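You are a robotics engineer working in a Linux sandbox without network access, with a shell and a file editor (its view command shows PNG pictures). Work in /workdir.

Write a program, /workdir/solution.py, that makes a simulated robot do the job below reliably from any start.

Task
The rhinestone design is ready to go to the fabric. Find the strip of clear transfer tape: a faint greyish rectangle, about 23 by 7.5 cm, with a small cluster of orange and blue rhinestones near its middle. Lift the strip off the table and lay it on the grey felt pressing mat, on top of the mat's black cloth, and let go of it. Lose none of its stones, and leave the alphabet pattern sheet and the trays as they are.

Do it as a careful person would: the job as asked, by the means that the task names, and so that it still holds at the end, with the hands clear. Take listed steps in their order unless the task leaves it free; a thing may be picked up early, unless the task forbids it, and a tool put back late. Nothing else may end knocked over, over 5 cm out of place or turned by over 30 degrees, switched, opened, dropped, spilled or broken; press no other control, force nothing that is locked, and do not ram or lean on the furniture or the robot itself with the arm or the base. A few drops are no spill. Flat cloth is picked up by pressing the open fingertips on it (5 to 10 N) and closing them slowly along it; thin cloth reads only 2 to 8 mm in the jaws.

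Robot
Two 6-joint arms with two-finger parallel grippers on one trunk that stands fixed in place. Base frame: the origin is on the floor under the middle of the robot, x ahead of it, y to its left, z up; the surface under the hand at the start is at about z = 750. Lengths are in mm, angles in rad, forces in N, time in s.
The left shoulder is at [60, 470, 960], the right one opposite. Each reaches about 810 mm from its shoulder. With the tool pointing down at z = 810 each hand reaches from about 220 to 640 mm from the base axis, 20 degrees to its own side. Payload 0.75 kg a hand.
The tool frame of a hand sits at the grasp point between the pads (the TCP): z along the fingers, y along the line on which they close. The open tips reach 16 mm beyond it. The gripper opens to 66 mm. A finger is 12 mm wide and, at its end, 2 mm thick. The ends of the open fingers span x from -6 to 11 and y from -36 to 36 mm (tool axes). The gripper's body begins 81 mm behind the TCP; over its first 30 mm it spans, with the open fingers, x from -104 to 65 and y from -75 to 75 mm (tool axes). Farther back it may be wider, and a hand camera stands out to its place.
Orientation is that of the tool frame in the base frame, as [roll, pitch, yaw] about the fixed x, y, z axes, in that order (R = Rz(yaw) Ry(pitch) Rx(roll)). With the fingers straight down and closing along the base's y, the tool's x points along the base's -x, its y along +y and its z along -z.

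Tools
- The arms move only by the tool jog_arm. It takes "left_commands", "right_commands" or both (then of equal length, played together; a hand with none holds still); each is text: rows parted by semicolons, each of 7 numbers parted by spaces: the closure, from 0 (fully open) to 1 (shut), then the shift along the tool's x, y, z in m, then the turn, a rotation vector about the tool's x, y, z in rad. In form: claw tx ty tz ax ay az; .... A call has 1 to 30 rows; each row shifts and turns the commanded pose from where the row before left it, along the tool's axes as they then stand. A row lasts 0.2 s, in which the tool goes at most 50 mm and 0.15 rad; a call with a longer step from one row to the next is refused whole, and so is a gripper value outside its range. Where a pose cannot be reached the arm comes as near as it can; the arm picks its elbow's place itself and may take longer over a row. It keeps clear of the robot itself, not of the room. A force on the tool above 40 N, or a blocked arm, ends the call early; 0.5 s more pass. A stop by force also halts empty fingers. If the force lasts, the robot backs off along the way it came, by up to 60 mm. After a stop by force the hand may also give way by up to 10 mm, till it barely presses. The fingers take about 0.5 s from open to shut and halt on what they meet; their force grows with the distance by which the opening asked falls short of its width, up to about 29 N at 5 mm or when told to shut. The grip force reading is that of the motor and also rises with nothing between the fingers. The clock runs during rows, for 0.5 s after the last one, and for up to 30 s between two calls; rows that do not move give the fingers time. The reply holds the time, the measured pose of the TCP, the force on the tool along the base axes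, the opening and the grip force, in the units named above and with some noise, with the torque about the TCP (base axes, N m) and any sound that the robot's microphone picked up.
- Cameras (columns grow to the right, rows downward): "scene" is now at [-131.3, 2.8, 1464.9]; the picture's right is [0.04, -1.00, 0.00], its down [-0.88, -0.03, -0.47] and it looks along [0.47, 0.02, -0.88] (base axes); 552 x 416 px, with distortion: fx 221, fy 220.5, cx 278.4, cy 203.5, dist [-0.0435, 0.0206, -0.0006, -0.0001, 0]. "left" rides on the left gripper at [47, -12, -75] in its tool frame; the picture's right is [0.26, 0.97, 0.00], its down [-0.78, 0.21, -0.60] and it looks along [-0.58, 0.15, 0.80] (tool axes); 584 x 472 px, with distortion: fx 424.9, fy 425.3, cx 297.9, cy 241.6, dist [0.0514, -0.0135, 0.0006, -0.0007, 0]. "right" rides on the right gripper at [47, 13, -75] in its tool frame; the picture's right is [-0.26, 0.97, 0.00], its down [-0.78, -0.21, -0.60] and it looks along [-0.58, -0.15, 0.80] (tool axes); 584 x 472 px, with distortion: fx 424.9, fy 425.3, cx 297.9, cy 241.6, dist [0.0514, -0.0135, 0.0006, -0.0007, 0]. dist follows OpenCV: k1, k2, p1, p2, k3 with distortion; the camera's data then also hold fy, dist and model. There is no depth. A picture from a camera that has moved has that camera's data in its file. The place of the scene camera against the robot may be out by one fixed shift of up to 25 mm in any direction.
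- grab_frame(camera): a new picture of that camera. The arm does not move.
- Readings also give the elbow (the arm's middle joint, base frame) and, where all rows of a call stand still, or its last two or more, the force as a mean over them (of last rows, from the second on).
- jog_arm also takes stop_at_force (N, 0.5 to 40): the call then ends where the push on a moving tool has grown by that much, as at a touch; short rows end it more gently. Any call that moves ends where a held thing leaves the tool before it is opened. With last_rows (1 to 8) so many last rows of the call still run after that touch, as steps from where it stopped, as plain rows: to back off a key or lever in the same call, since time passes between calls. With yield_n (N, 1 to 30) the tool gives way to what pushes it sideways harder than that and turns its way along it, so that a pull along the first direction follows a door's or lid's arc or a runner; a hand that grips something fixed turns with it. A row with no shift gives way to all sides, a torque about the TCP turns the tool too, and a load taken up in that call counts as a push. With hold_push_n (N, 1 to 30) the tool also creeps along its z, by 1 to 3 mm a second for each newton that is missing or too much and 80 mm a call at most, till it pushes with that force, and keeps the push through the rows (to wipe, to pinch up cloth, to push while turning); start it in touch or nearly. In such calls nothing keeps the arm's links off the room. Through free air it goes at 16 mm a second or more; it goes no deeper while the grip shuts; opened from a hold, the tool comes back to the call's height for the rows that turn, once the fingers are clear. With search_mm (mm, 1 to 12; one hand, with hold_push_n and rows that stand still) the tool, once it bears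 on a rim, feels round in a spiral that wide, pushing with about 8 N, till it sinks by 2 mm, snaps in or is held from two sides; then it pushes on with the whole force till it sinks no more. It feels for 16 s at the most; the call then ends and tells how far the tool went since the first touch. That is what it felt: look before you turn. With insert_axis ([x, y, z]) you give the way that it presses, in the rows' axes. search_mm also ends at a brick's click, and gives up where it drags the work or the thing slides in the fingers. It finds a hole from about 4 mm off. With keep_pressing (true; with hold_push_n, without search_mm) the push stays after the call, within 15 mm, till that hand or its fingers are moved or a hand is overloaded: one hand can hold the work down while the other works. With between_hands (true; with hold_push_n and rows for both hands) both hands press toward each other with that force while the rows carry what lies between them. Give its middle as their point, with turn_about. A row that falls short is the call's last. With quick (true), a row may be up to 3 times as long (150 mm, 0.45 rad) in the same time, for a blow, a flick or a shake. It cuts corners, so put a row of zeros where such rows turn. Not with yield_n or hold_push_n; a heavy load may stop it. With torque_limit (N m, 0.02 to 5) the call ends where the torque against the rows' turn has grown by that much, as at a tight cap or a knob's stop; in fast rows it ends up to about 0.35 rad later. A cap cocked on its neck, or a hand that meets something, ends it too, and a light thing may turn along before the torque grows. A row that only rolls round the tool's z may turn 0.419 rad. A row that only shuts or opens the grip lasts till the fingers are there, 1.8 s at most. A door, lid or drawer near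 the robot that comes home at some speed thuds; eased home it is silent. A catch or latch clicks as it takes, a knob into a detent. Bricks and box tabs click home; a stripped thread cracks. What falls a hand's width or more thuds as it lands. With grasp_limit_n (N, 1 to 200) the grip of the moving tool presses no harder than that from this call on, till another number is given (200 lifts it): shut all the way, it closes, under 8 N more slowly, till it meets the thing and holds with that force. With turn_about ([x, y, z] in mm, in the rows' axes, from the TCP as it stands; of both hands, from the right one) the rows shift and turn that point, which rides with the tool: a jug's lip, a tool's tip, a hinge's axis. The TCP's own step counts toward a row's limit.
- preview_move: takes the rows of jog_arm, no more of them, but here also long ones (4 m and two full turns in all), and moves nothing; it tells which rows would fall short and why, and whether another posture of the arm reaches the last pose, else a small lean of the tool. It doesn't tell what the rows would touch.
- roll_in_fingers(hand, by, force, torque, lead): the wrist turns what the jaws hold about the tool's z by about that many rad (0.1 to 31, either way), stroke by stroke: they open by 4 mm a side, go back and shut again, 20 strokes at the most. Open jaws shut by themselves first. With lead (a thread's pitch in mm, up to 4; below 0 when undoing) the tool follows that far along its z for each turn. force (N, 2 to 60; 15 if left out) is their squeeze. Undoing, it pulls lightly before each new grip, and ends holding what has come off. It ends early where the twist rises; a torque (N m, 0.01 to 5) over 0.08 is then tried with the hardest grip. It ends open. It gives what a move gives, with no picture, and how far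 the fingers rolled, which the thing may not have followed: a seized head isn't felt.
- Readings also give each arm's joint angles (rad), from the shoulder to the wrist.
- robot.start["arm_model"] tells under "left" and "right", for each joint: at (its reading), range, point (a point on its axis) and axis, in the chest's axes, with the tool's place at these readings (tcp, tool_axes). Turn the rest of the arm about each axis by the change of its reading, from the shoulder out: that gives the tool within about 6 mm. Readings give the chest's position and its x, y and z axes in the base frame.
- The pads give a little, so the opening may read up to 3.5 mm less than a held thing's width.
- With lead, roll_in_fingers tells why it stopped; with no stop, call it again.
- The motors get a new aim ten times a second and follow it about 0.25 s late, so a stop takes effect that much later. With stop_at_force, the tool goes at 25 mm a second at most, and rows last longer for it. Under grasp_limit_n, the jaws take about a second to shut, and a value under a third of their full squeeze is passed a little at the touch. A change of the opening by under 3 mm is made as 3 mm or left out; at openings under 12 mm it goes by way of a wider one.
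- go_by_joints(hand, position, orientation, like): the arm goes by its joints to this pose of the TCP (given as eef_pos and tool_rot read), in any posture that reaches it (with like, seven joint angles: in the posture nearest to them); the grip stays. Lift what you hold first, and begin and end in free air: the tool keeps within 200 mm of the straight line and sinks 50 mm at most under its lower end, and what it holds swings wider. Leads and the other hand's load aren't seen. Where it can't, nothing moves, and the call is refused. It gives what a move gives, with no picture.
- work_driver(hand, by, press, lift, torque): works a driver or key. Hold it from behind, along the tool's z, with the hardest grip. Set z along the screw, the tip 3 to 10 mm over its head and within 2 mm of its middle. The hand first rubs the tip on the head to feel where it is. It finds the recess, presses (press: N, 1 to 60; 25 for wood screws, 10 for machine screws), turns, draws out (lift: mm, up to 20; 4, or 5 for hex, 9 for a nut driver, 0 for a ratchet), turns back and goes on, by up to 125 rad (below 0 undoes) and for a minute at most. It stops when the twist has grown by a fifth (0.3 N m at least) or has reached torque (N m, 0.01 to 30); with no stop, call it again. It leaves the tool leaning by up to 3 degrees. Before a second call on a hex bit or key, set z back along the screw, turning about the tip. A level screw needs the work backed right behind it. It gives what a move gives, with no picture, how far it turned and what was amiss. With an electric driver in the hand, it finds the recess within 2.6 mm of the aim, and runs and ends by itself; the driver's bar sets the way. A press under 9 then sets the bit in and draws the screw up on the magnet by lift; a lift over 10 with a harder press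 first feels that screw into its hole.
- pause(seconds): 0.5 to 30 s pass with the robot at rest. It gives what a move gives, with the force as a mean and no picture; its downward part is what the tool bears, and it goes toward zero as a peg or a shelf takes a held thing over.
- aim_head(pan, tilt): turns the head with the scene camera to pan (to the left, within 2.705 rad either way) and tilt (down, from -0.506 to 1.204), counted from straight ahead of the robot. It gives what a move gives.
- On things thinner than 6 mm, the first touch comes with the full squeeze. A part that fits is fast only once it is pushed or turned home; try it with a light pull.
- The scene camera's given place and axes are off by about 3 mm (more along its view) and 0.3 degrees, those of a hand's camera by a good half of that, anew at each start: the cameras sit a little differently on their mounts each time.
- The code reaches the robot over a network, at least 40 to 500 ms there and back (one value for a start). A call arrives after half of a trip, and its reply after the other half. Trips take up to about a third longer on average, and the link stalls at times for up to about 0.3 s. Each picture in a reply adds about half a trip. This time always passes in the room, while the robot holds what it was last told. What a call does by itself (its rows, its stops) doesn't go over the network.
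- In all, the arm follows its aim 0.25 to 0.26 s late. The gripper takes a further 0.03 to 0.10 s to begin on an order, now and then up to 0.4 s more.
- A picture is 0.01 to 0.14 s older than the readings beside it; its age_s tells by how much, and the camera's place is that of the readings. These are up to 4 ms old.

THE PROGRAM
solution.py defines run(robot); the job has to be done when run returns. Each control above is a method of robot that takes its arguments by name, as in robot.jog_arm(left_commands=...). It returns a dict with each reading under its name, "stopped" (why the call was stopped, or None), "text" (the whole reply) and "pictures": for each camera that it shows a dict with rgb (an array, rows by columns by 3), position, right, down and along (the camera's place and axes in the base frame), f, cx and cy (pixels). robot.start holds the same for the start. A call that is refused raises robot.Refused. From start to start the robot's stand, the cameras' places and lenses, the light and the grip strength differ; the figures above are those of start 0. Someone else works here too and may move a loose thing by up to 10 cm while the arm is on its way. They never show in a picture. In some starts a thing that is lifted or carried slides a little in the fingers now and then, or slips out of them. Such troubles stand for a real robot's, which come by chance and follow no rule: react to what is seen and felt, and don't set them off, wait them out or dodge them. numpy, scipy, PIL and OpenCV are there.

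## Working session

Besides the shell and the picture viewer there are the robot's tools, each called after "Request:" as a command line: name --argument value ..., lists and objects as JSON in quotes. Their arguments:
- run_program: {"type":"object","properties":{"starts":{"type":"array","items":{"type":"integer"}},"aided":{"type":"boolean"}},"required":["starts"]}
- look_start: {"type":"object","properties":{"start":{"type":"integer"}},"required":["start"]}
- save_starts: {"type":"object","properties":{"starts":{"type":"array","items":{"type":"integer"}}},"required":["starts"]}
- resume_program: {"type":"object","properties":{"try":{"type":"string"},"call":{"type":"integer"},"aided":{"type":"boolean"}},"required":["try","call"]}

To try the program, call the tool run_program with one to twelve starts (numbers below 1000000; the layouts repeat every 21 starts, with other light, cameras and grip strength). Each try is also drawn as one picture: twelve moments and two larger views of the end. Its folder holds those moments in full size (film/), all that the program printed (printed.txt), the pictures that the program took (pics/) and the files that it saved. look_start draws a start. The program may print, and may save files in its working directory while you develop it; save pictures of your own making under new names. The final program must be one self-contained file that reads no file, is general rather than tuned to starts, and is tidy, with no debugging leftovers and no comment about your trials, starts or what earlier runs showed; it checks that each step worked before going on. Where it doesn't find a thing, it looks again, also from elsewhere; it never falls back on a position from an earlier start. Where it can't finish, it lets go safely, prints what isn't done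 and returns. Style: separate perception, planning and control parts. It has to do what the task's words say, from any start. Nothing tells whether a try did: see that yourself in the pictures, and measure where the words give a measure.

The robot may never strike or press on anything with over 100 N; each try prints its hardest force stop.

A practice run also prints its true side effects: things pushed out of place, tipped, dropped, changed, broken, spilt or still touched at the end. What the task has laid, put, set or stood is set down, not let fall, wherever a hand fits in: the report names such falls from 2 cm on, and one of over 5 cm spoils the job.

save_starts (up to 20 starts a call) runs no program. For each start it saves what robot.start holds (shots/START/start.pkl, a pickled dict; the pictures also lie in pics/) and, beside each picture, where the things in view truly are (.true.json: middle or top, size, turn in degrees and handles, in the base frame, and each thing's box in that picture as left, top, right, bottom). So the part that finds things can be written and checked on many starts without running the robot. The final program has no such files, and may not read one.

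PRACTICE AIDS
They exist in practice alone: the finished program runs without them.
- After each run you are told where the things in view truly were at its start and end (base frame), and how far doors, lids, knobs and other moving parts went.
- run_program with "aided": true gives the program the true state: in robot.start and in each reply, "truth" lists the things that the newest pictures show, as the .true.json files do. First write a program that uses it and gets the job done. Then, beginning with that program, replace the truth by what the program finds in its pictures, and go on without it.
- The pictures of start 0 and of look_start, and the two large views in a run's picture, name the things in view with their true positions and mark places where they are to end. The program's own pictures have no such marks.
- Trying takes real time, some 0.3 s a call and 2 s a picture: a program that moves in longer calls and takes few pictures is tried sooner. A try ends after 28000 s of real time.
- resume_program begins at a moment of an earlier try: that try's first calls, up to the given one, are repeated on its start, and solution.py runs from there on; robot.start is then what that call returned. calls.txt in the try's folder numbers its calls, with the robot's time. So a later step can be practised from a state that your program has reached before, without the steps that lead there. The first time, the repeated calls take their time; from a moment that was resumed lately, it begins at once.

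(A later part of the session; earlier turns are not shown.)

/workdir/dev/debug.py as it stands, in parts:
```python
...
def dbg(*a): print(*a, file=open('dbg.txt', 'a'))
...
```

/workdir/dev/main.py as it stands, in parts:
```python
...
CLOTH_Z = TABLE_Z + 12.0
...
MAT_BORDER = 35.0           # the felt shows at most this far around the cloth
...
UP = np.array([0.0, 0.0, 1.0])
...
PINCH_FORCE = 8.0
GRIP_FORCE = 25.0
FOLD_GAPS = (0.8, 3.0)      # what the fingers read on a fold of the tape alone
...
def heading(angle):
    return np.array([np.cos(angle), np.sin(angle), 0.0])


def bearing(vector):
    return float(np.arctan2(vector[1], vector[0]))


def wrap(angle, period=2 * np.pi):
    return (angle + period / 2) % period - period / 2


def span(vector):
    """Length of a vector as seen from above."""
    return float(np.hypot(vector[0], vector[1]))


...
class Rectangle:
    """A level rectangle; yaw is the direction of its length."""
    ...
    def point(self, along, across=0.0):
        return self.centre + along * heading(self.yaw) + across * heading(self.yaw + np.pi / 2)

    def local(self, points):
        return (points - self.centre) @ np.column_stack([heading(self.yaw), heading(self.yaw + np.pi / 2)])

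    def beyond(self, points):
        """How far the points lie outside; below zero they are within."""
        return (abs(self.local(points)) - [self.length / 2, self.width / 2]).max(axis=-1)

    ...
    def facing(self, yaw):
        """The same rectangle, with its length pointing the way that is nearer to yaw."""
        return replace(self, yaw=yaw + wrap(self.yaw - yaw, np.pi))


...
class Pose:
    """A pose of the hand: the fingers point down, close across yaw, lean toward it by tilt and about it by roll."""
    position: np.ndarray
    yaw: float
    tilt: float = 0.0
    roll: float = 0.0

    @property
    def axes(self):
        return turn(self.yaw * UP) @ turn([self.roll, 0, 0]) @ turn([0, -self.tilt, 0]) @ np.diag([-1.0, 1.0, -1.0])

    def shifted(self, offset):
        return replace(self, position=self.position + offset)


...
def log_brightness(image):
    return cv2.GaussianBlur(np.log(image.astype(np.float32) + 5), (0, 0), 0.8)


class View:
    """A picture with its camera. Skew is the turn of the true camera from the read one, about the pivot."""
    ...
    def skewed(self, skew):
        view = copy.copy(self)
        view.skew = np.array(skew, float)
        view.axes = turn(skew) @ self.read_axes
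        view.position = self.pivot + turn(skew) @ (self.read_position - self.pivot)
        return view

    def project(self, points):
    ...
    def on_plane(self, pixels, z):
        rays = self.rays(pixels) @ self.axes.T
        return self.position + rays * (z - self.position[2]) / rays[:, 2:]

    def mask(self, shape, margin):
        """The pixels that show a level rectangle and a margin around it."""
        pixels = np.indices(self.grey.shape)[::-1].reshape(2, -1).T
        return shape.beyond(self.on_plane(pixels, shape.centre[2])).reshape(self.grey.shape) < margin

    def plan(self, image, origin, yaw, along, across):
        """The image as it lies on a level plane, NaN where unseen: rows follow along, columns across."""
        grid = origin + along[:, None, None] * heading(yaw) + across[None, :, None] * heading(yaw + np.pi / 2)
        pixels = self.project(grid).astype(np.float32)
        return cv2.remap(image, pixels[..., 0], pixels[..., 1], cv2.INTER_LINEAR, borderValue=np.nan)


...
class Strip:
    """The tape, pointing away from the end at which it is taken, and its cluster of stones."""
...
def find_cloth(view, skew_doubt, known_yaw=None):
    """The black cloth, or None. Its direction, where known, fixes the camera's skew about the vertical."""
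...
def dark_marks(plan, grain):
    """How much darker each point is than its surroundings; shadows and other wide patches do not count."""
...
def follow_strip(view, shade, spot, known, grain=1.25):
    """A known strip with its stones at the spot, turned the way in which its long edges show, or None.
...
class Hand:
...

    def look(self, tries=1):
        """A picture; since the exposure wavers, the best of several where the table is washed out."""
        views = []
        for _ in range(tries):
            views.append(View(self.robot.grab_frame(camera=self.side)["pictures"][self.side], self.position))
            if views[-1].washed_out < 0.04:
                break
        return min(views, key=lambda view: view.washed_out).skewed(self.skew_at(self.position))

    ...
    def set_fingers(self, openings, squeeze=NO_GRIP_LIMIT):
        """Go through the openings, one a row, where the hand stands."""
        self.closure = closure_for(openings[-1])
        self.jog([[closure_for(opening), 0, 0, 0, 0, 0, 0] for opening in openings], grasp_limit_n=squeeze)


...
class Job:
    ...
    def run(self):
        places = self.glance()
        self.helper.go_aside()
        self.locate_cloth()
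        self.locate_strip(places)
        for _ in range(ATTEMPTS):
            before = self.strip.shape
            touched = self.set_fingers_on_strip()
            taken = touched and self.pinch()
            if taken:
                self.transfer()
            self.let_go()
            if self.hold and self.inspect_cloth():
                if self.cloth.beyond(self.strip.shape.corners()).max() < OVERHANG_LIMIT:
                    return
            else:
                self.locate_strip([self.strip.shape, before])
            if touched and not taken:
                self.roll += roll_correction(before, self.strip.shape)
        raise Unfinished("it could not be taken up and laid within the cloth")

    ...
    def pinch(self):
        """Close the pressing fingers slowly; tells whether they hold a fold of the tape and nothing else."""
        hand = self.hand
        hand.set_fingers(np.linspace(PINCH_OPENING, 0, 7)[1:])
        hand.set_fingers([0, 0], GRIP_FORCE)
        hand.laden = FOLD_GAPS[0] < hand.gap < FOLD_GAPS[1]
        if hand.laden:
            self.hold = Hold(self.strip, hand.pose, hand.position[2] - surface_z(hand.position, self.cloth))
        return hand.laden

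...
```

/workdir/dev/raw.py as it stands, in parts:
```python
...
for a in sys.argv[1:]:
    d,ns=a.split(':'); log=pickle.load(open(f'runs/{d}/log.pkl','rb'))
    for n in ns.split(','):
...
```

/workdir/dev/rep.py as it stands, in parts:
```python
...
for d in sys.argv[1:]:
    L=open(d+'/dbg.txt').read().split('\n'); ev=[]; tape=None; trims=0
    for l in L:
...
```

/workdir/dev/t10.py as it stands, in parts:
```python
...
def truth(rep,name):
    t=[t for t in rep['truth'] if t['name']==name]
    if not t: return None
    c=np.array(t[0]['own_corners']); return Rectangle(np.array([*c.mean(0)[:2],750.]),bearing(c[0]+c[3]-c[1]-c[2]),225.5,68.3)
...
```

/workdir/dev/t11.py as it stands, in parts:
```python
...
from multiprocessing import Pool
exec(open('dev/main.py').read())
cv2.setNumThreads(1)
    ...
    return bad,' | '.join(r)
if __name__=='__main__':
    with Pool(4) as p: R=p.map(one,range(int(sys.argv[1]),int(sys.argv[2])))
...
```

```bash
cd /workdir && cut -c1-260 runs/015_start201/printed.txt; cat runs/016_start201/solution.py | tail -12 | cut -c1-200; cut -c1-200 runs/016_start201/printed.txt; cat runs/017_start201/solution.py | tail -12| cut -c1-200; cut -c1-200 runs/017_start201/printed.txt; cat runs/023_start2007/calls.txt | cut -c1-150 | head -30
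```

```text
close 29.0 [452.2, 27.2, 770.3] [-6.5, 7.4, 11.3] 1.8 6.3 None []
time: 29.0
left_eef_pos: [452.2, 27.2, 770.3]
left_tool_rot: [-3.098, 0.244, 2.384]
left_wrist_force: [-6.5, 7.4, 11.3]
left_mean force: [-6.31, 6.88, 10.63]
left_torque: [0.12, 0.07, -0.01]
left_finger_gap: 1.8
left_gripper_force: 6.3
left_joint angles: [0.838, 0.913, 0.0, 1.115, 0.03, 0.867, 0.058 ... 9, -1.45]
right_torque: [-0.07, -0.08, -0.01]
right_finger_gap: 66.0
right_gripper_force: 0.0
right_joint angles: [0.524, -0.241, 0.0, 2.039, 0.007, 1.344, 0.225]
right_elbow: [48.0, -477.1, 1265.9]
left joints allow a turn about the tool's z of: [2.967, -2.967]
chest position: [-0.1, -0.0, 959.9]
chest axes: [[1.0, 0.0, 0.0001], [0.0, 1.0, 0.0], [-0.0001, 0.0, 1.0]]
head pan, tilt: [0.208, 0.909]
still 29.7 [452.3, 27.1, 770.3] [-6.3, 6.8, 11.1] 1.8 6.6 None []
limit200 30.5 [452.3, 27.1, 770.3] [-5.9, 6.9, 10.5] 1.8 6.3 None []
limit25 31.3 [452.6, 26.7, 770.3] [6.2, -7.9, 10.7] 1.5 28.1 None []
0.995 32.2 [452.7, 26.5, 769.8] [6.8, -9.0, 10.9] 1.5 28.3 None []
    R = Rotation.from_euler("xyz", robot.start["left_tool_rot"]).as_matrix()
    def go(tag, cl, **kw):
        r = robot.jog_arm(left_commands="; ".join(f"{c:.5f} 0 0 0 0 0 0" for c in cl), **kw)
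        print(tag, r["time"], r["left_eef_pos"], r["left_wrist_force"], r["left_finger_gap"], r["left_gripper_force"], r["stopped"])
        return r
    push = dict(hold_push_n=6.0, insert_axis=[float(v) for v in R.T @ [0, 0, -1]])
    if n % 2 == 0:
        for o in (24, 20, 16, 12, 8): go(f"push {o}", [1 - o / 66], **push)
        go("shut", [1])
    else:
        go("plain", [*(1 - np.array([24, 20, 16, 12, 8, 4]) / 66), 1])
    go("still", [1])
push 24 22.8 [451.6, 28.1, 770.4] [-12.5, 14.2, 10.8] 24.0 0.0 None
push 20 24.2 [451.9, 27.8, 770.3] [-1.7, 2.2, 9.8] 20.4 0.0 None
push 16 25.7 [452.4, 27.5, 770.2] [-2.5, 3.0, 10.5] 15.6 0.1 None
push 12 26.6 [452.4, 27.7, 770.2] [-11.0, 13.1, 9.6] 12.3 0.1 None
push 8 28.1 [452.5, 27.4, 770.2] [-2.2, 1.6, 9.9] 2.4 1.9 None
shut 29.0 [452.9, 26.8, 770.2] [5.8, -5.8, 11.3] 1.5 19.5 None
still 29.8 [452.9, 26.8, 770.2] [5.1, -5.5, 10.0] 1.5 19.9 None
    R = Rotation.from_euler("xyz", robot.start["left_tool_rot"]).as_matrix()
    def go(tag, cl, **kw):
        r = robot.jog_arm(left_commands="; ".join(f"{c:.5f} 0 0 0 0 0 0" for c in cl), **kw)
        print(tag, r["time"], r["left_eef_pos"], r["left_wrist_force"], r["left_finger_gap"], r["left_gripper_force"], r["stopped"])
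        return r
    push = dict(hold_push_n=6.0, insert_axis=[float(v) for v in R.T @ [0, 0, -1]])
    if n % 2 == 0:
        for o in (24, 20, 16, 12, 8): go(f"push {o}", [1 - o / 66], **push)
        go("shut", [1])
    else:
        go("plain", [*(1 - np.array([24, 20, 16, 12, 8, 4]) / 66), 1])
    go("still", [1])
plain 25.2 [451.5, 28.0, 770.3] [-1.6, 2.2, 10.1] 1.5 28.4 None
still 25.9 [451.5, 28.0, 770.3] [-1.5, 2.0, 9.5] 1.5 28.3 None
1 3.3 s jog_arm
2 3.7 s grab_frame
3 9.0 s jog_arm
4 9.4 s grab_frame
5 10.5 s grab_frame
6 14.7 s jog_arm
7 15.0 s grab_frame
8 15.5 s grab_frame
9 16.0 s grab_frame
10 17.1 s preview_move
11 18.6 s jog_arm
12 20.3 s jog_arm
13 20.7 s grab_frame
14 22.9 s jog_arm
15 24.1 s jog_arm
16 26.9 s jog_arm
17 34.1 s jog_arm
18 35.4 s jog_arm
19 36.9 s jog_arm
20 38.2 s jog_arm
21 40.7 s jog_arm
22 43.4 s jog_arm
23 43.7 s grab_frame
24 48.3 s jog_arm
25 48.8 s grab_frame
26 49.8 s grab_frame
27 54.3 s jog_arm
28 54.7 s grab_frame
29 56.6 s jog_arm
30 57.1 s grab_frame
```

```bash
cd /workdir && cat > solution.py <<'E'
import numpy as np
def run(robot):
    def go(tag, op, **kw):
        r = robot.jog_arm(left_commands="; ".join(f"{1-o/66:.5f} 0 0 0 0 0 0" for o in op), **kw)
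        print(tag, r["time"], r["left_eef_pos"], r["left_wrist_force"], r["left_finger_gap"], r["left_gripper_force"], r["stopped"])
        return r
    go("close", np.linspace(26,0,7)[1:], grasp_limit_n=200)
    go("25", [0,0], grasp_limit_n=25)
    go("200", [0], grasp_limit_n=200)
    go("25 one row", [0], grasp_limit_n=25)
    go("15", [0], grasp_limit_n=15)
    go("40", [0], grasp_limit_n=40)
    go("200", [0], grasp_limit_n=200)
    go("4,0", [4,0])
    go("6,0", [6,0])
E
```

```text
(no output)
```

Request:
resume_program --try "023_start2007" --call 16

```text
start 2007: the program ran to its end; ended at 49 s after 9 calls; force stops 0; side effects: transfer tape is still touched; picture: runs/024_start2007/film.png
truly, at the start (base frame, mm): transfer tape middle [515.0, -38.0, 750.0], its own corners [[617.0, -96.0, 750.0], [463.0, 68.0, 750.0], [413.0, 21.0, 750.0], [568.0, -143.0, 750.0]], 100% lying open; pressing mat top [407.0, 230.0, 762.0], turned -135.0 degrees; black patch middle [405.0, 228.0, 762.0], its own corners [[420.0, 379.0, 762.0], [260.0, 187.0, 762.0], [390.0, 78.0, 762.0], [551.0, 270.0, 762.0]], 100% lying open; pressing mat middle [407.0, 230.0, 756.0], turned -135.0 degrees; tray of orange stones middle [608.0, 481.0, 755.0], turned 135.0 degrees; tray of green stones middle [714.0, 375.0, 755.0], turned 135.0 degrees; pattern sheet middle [672.0, 64.0, 750.0], its own corners [[849.0, 25.0, 750.0], [649.0, 244.0, 750.0], [494.0, 102.0, 750.0], [694.0, -117.0, 750.0]], 100% lying open; tray of purple stones middle [820.0, 269.0, 755.0], turned 135.0 degrees
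truly, at the end (base frame, mm): transfer tape middle [513.0, -44.0, 753.0], its own corners [[610.0, -110.0, 750.0], [457.0, 53.0, 750.0], [430.0, 28.0, 750.0], [557.0, -153.0, 750.0]], 92% lying open; pressing mat top [407.0, 230.0, 762.0], turned -135.0 degrees; black patch middle [405.0, 228.0, 762.0], its own corners [[420.0, 379.0, 762.0], [260.0, 187.0, 762.0], [390.0, 78.0, 762.0], [551.0, 270.0, 762.0]], 100% lying open; pressing mat middle [407.0, 230.0, 756.0], turned -135.0 degrees; pattern sheet middle [672.0, 64.0, 750.0], its own corners [[849.0, 25.0, 750.0], [649.0, 244.0, 750.0], [494.0, 102.0, 750.0], [694.0, -117.0, 750.0]], 100% lying open; tray of blue stones middle [820.0, 156.0, 755.0], turned 135.0 degrees; tweezer leg middle [849.0, -74.0, 754.0], turned to -0.0 degrees (shut 0.0, open 4.0); tweezers middle [857.0, -72.0, 754.0], turned 135.0 degrees; tray of green stones middle [714.0, 375.0, 755.0], turned 135.0 degrees; pink sorting tray middle [773.0, -282.0, 755.0], turned -130.0 degrees; tray of purple stones middle [820.0, 269.0, 755.0], turned 135.0 degrees; roll of transfer tape middle [686.0, -354.0, 784.0], turned 135.0 degrees; stone brush middle [878.0, -140.0, 755.0], turned -133.0 degrees
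truly, parts that move: tweezer leg turns from 0 (shut) to 4 (open) degrees: -0 at the start, -0 to -0 on the way, -0 at the end
close 34.1 [457.4, 21.3, 770.0] [5.4, -5.5, 11.9] 1.8 4.5 None
25 35.4 [457.4, 21.3, 770.0] [4.7, -5.6, 10.9] 1.8 4.9 None
200 36.4 [457.4, 21.3, 770.0] [4.0, -3.9, 11.8] 1.8 4.0 None
25 one row 37.5 [457.4, 21.3, 770.0] [3.2, -3.8, 10.8] 1.8 4.6 None
15 39.1 [457.4, 21.3, 770.1] [-2.7, 2.3, 10.1] 1.5 13.1 None
40 40.6 [457.4, 21.3, 770.1] [-2.4, 1.6, 10.3] 1.5 20.6 None
200 41.7 [457.4, 21.3, 770.1] [-1.3, 2.3, 11.2] 1.5 21.3 None
4,0 47.7 [457.3, 21.3, 770.1] [-2.0, 1.0, 9.9] 1.8 4.6 None
6,0 49.2 [457.5, 21.4, 770.1] [-1.9, 2.2, 10.4] 1.5 21.1 None
```

```bash
cd /workdir && python - <<'E'
s=open('dev/main.py').read()
def rep(a,b,n=1):
    global s
    assert s.count(a)==n,(a,s.count(a))
    s=s.replace(a,b)
rep("GRIP_FORCE = 25.0","GRIP_FORCE = 15.0")
rep('''        hand.set_fingers([0, 0], GRIP_FORCE)
''','''        if hand.squeeze < GRIP_FORCE:
            hand.set_fingers([0], GRIP_FORCE)
''')
rep('''    def look(self, tries=1):
''','''    @property
    def squeeze(self):
        return self.reading[f"{self.side}_gripper_force"]

    def look(self, tries=1):
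''')
open('dev/main.py','w').write(s)
E
cat > dev/t12.py <<'E'
import pickle,sys,re,glob
exec(open('dev/main.py').read())
np.set_printoptions(precision=1,suppress=True,linewidth=200)
def pairs(d):
    log=pickle.load(open(d+'/log.pkl','rb')); out=[]; yaw=None
    L=open(d+'/dbg.txt').read().split('\n'); truth={}; t=None
    for l in L:
        if l.strip().startswith('tape c'): t=np.array(eval(l.split('corners')[1]),float)
        if l.startswith('['): truth[l.split()[0][1:]]=t
    for tag,rep,last in log:
        cam=list(rep['pictures'])[0]
        if cam=='scene' and yaw is None:
            f=find_cloth(View(rep['pictures'][cam]),0.004); yaw=f.shape.facing(bearing(-f.shape.centre)).yaw
        if cam=='left' and 'locate_cloth' in tag:
            v=View(rep['pictures'][cam],last['left_eef_pos']); f=find_cloth(v,0.05,yaw)
            if f: out.append((tag,v.skewed(f.skew),f.shape,truth[tag.split()[0]]))
    return out
if __name__=='__main__':
    ims=[]
    for d in sys.argv[1:]:
        P=pairs(d)
        _,v0,c0,_=P[0]
        tag,v,c,t=P[1]
        a,b=np.arange(-200,220,1.),np.arange(-160,160,1.)
        p0=np.dstack([v0.plan(np.ascontiguousarray(log_brightness(v0.rgb)[...,k]),c0.centre,c0.yaw,a,b) for k in range(3)])
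        p=np.dstack([v.plan(np.ascontiguousarray(log_brightness(v.rgb)[...,k]),c.centre,c.yaw,a,b) for k in range(3)])
        df=p-p0; df-=np.nanmedian(df.reshape(-1,3),axis=0)
        df=cv2.GaussianBlur(np.nan_to_num(df),(0,0),1.2)
        im=np.ascontiguousarray(np.clip(128+df[...,::-1]*500,0,255).astype(np.uint8))
        for q in c.local(t): cv2.circle(im,(int(q[1]+160),int(q[0]+200)),3,(0,0,255),1)
        cv2.putText(im,d[-4:],(5,20),0,0.6,(0,255,255),2); ims.append(im)
    cols=min(len(ims),5)
    while len(ims)%cols: ims.append(np.zeros_like(ims[0]))
    cv2.imwrite('v.png',np.vstack([np.hstack(ims[i:i+cols]) for i in range(0,len(ims),cols)]))
E
python dev/t12.py runs/023_start20{00,01,02,07,08,09,10,11} runs/019_start317 runs/019_start36
```

```text
(no output)
```

View /workdir/v.png

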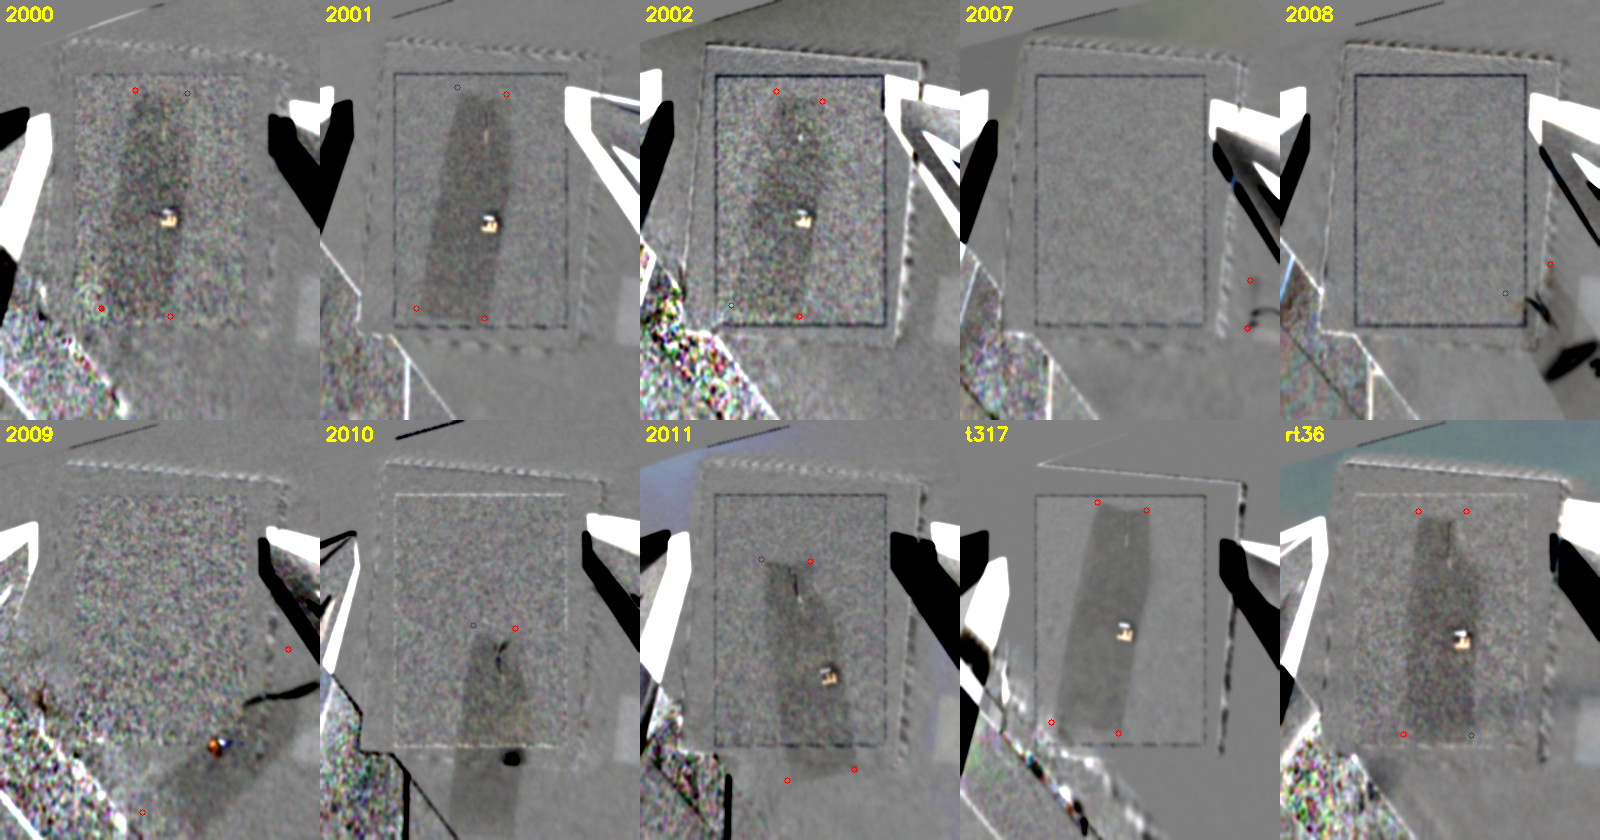

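```bash
cd /workdir && cat > dev/t13.py <<'E'
import sys; sys.path.insert(0,'dev')
from t12 import *
import t12
def change_since(view, cloth, bare, bare_cloth):
    pixels = np.indices(view.grey.shape)[::-1].reshape(2, -1).T
    along, across = cloth.local(view.on_plane(pixels, CLOTH_Z)).T
    earlier = bare.project(bare_cloth.point(along[:, None], across[:, None])).reshape(*view.grey.shape, 2).astype(np.float32)
    change = log_brightness(view.rgb) - cv2.remap(log_brightness(bare.rgb), earlier, None, cv2.INTER_LINEAR, borderValue=(np.nan,) * 3)
    return change - np.nanmedian(change[view.mask(cloth, MAT_BORDER)], axis=0)
def spots_dbg(view, shade, z, grain=1.5):
    xs, ys = np.arange(100, 900, grain), np.arange(-500, 600, grain)
    marks = dark_marks(view.plan(shade, z * UP, 0.0, xs, ys), grain)
    depth = np.nan_to_num(marks)
    ring = np.array([np.rint(22 / grain * heading(a)[:2]) for a in np.linspace(0, 2 * np.pi, 48, False)], int)
    spots = []
    for peak in np.argwhere((depth > 0.06) & (depth == ndimage.maximum_filter(depth, 15))):
        around = marks[tuple(np.clip(peak + ring, 0, np.array(marks.shape) - 1).T)]
        around = around[np.isfinite(around)]
        if len(around) >= 20:
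            standing = marks[tuple(peak)] - around.max()
            if standing > max(0.05, around.max() - np.median(around)):
                spots.append((standing, np.array([xs[peak[0]], ys[peak[1]], z])))
    return sorted(spots, key=lambda entry: -entry[0])
def one(d):
    out=[]
    try: P=pairs(d)
    except Exception as e: return [f'{d} ERR {e}']
    if not P: return []
    _,v0,c0,_=P[0]
    for tag,v,c,t in P[1:]:
        c=c.facing(c0.yaw)
        ch=change_since(v,c,v0,c0)
        sh=np.where(v.mask(c,MAT_BORDER+25),-np.abs(ch).mean(axis=2),np.nan).astype(np.float32)
        sp=[(s,p) for s,p in spots_dbg(v,sh,CLOTH_Z) if c.beyond(p)<MAT_BORDER+5]
        ctr=t.mean(0); ax=(t[0]+t[3]-t[1]-t[2]); yaw=bearing(ax)
        true=Rectangle(ctr,yaw,227,70)
        known=Strip(Rectangle(np.array([0,0,762.]),0.,227,69),np.array([16,22,762.]))
        res=[]
        for s,p in sp[:3]:
            st=follow_strip(v,ch.mean(axis=2),p,known)
            res.append('%.2f %s %s'%(s,true.local(p).round(),'-' if st is None else 'yaw%+.0f d%.0f'%(np.degrees(wrap(st.shape.yaw-yaw)),span(st.shape.centre-ctr))))
        out.append(f"{d[5:]} {tag.split()[0]} beyond {c.beyond(true.point(16,22)):.0f} | "+' | '.join(res))
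    return out
if __name__=='__main__':
    from multiprocessing import Pool
    cv2.setNumThreads(1)
    with Pool(2) as p:
        for o in p.imap(one,sys.argv[1:]):
            for l in o: print(l)
E
time python dev/t13.py runs/023_* runs/019_* runs/018_* 2>&1 | grep -v Warn
```

```text
023_start2000 36 beyond -77 | 0.09 [152. -60.] yaw+174 d174 | 0.07 [17. 23.] yaw+0 d1
023_start2001 47 beyond -80 | 0.10 [20. 26.] yaw-1 d6 | 0.06 [167. -35.] -
023_start2002 37 beyond -83 | 0.11 [14. 24.] yaw-0 d2
023_start2003 68 beyond -78 | 0.07 [17. 27.] yaw-3 d6
023_start2004 66 beyond -70 | 0.09 [13. 26.] yaw-1 d5
023_start2005 26 beyond 179 | 0.44 [-202.  159.] - | 0.11 [-364.  -71.] yaw-43 d398 | 0.07 [-136.  -32.] -
023_start2005 59 beyond -85 | 0.10 [109. -85.] - | 0.09 [16. 27.] yaw-1 d5 | 0.09 [109. 144.] -
023_start2006 26 beyond 160 | 
023_start2006 57 beyond -82 | 0.45 [-112.  104.] - | 0.08 [20. 22.] yaw-3 d4
023_start2007 26 beyond 173 | 0.39 [-153.  137.] - | 0.06 [-336.  -55.] yaw-47 d368
023_start2007 64 beyond -54 | 0.09 [18. 29.] yaw+0 d7
023_start2008 25 beyond 84 | 0.42 [-242.   81.] - | 0.08 [-203. -187.] -
023_start2008 58 beyond -77 | 0.09 [18. 28.] yaw-1 d6
023_start2009 26 beyond 30 | 0.09 [ 13. -15.] -
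023_start2010 28 beyond 9 | 0.22 [19. 25.] yaw-5 d5
023_start2011 29 beyond -58 | 0.24 [-68. 116.] yaw-145 d158 | 0.13 [-115.  110.] - | 0.06 [ 6. 29.] yaw+1 d12
023_start2011 56 beyond -69 | 0.09 [-30.   6.] -
019_start16 48 beyond -75 | 0.08 [114. 125.] - | 0.07 [ 4. 26.] yaw-4 d14
019_start317 48 beyond -82 | 0.34 [ -36. -109.] - | 0.18 [ 91. -84.] - | 0.10 [15. 25.] yaw-2 d4
019_start318 35 beyond -83 | 0.07 [19. 26.] yaw-3 d5 | 0.05 [ 31. 134.] -
019_start319 34 beyond -78 | 0.10 [16. 22.] yaw-1 d1 | 0.07 [  86. -104.] yaw-12 d139
019_start320 35 beyond -76 | 0.30 [ -68. -123.] - | 0.09 [126. -91.] - | 0.09 [161. -47.] -
019_start36 34 beyond -63 | 0.10 [11. 22.] yaw-1 d5 | 0.08 [139. -83.] yaw-4 d160
018_start101 35 beyond -76 | 0.40 [ -76. -125.] - | 0.07 [12. 21.] yaw-1 d4
018_start103 33 beyond -80 | 0.09 [18. 26.] yaw-0 d5
018_start107 46 beyond -74 | 0.14 [139. -74.] yaw+132 d181 | 0.09 [ 89. -99.] - | 0.07 [-145.  117.] -
018_start111 37 beyond -80 | 0.47 [-100.  103.] - | 0.10 [18. 25.] yaw+0 d4
018_start204 34 beyond -82 | 0.09 [101. 139.] - | 0.07 [16. 22.] yaw-2 d1
018_start206 34 beyond -73 | 0.07 [120. -32.] yaw+2 d119 | 0.06 [12. 22.] yaw-3 d5
018_start312 35 beyond -83 | 0.05 [15. 24.] yaw-3 d4
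018_start313 33 beyond -85 | 0.43 [-114.   98.] - | 0.13 [126. -82.] yaw+39 d168 | 0.06 [15. 28.] yaw+134 d52
018_start314 33 beyond -78 | 0.50 [-120.  105.] - | 0.12 [123. -85.] - | 0.10 [142. -61.] -
018_start315 43 beyond -65 | 0.08 [ 9. 26.] yaw-1 d9 | 0.07 [-136.  121.] -
018_start316 34 beyond -72 | 0.35 [-105.   90.] - | 0.07 [10. 28.] yaw+0 d9
018_start317 13 beyond 187 | 0.12 [-279.  -41.] -
real	0m45.959s
user	1m26.064s
sys	0m1.540s
```

```bash
cd /workdir && cp dev/main.py solution.py && cp dev/main.py dev/main_v5.py && awk 'length>120' solution.py | wc -l
```

```text
2
```

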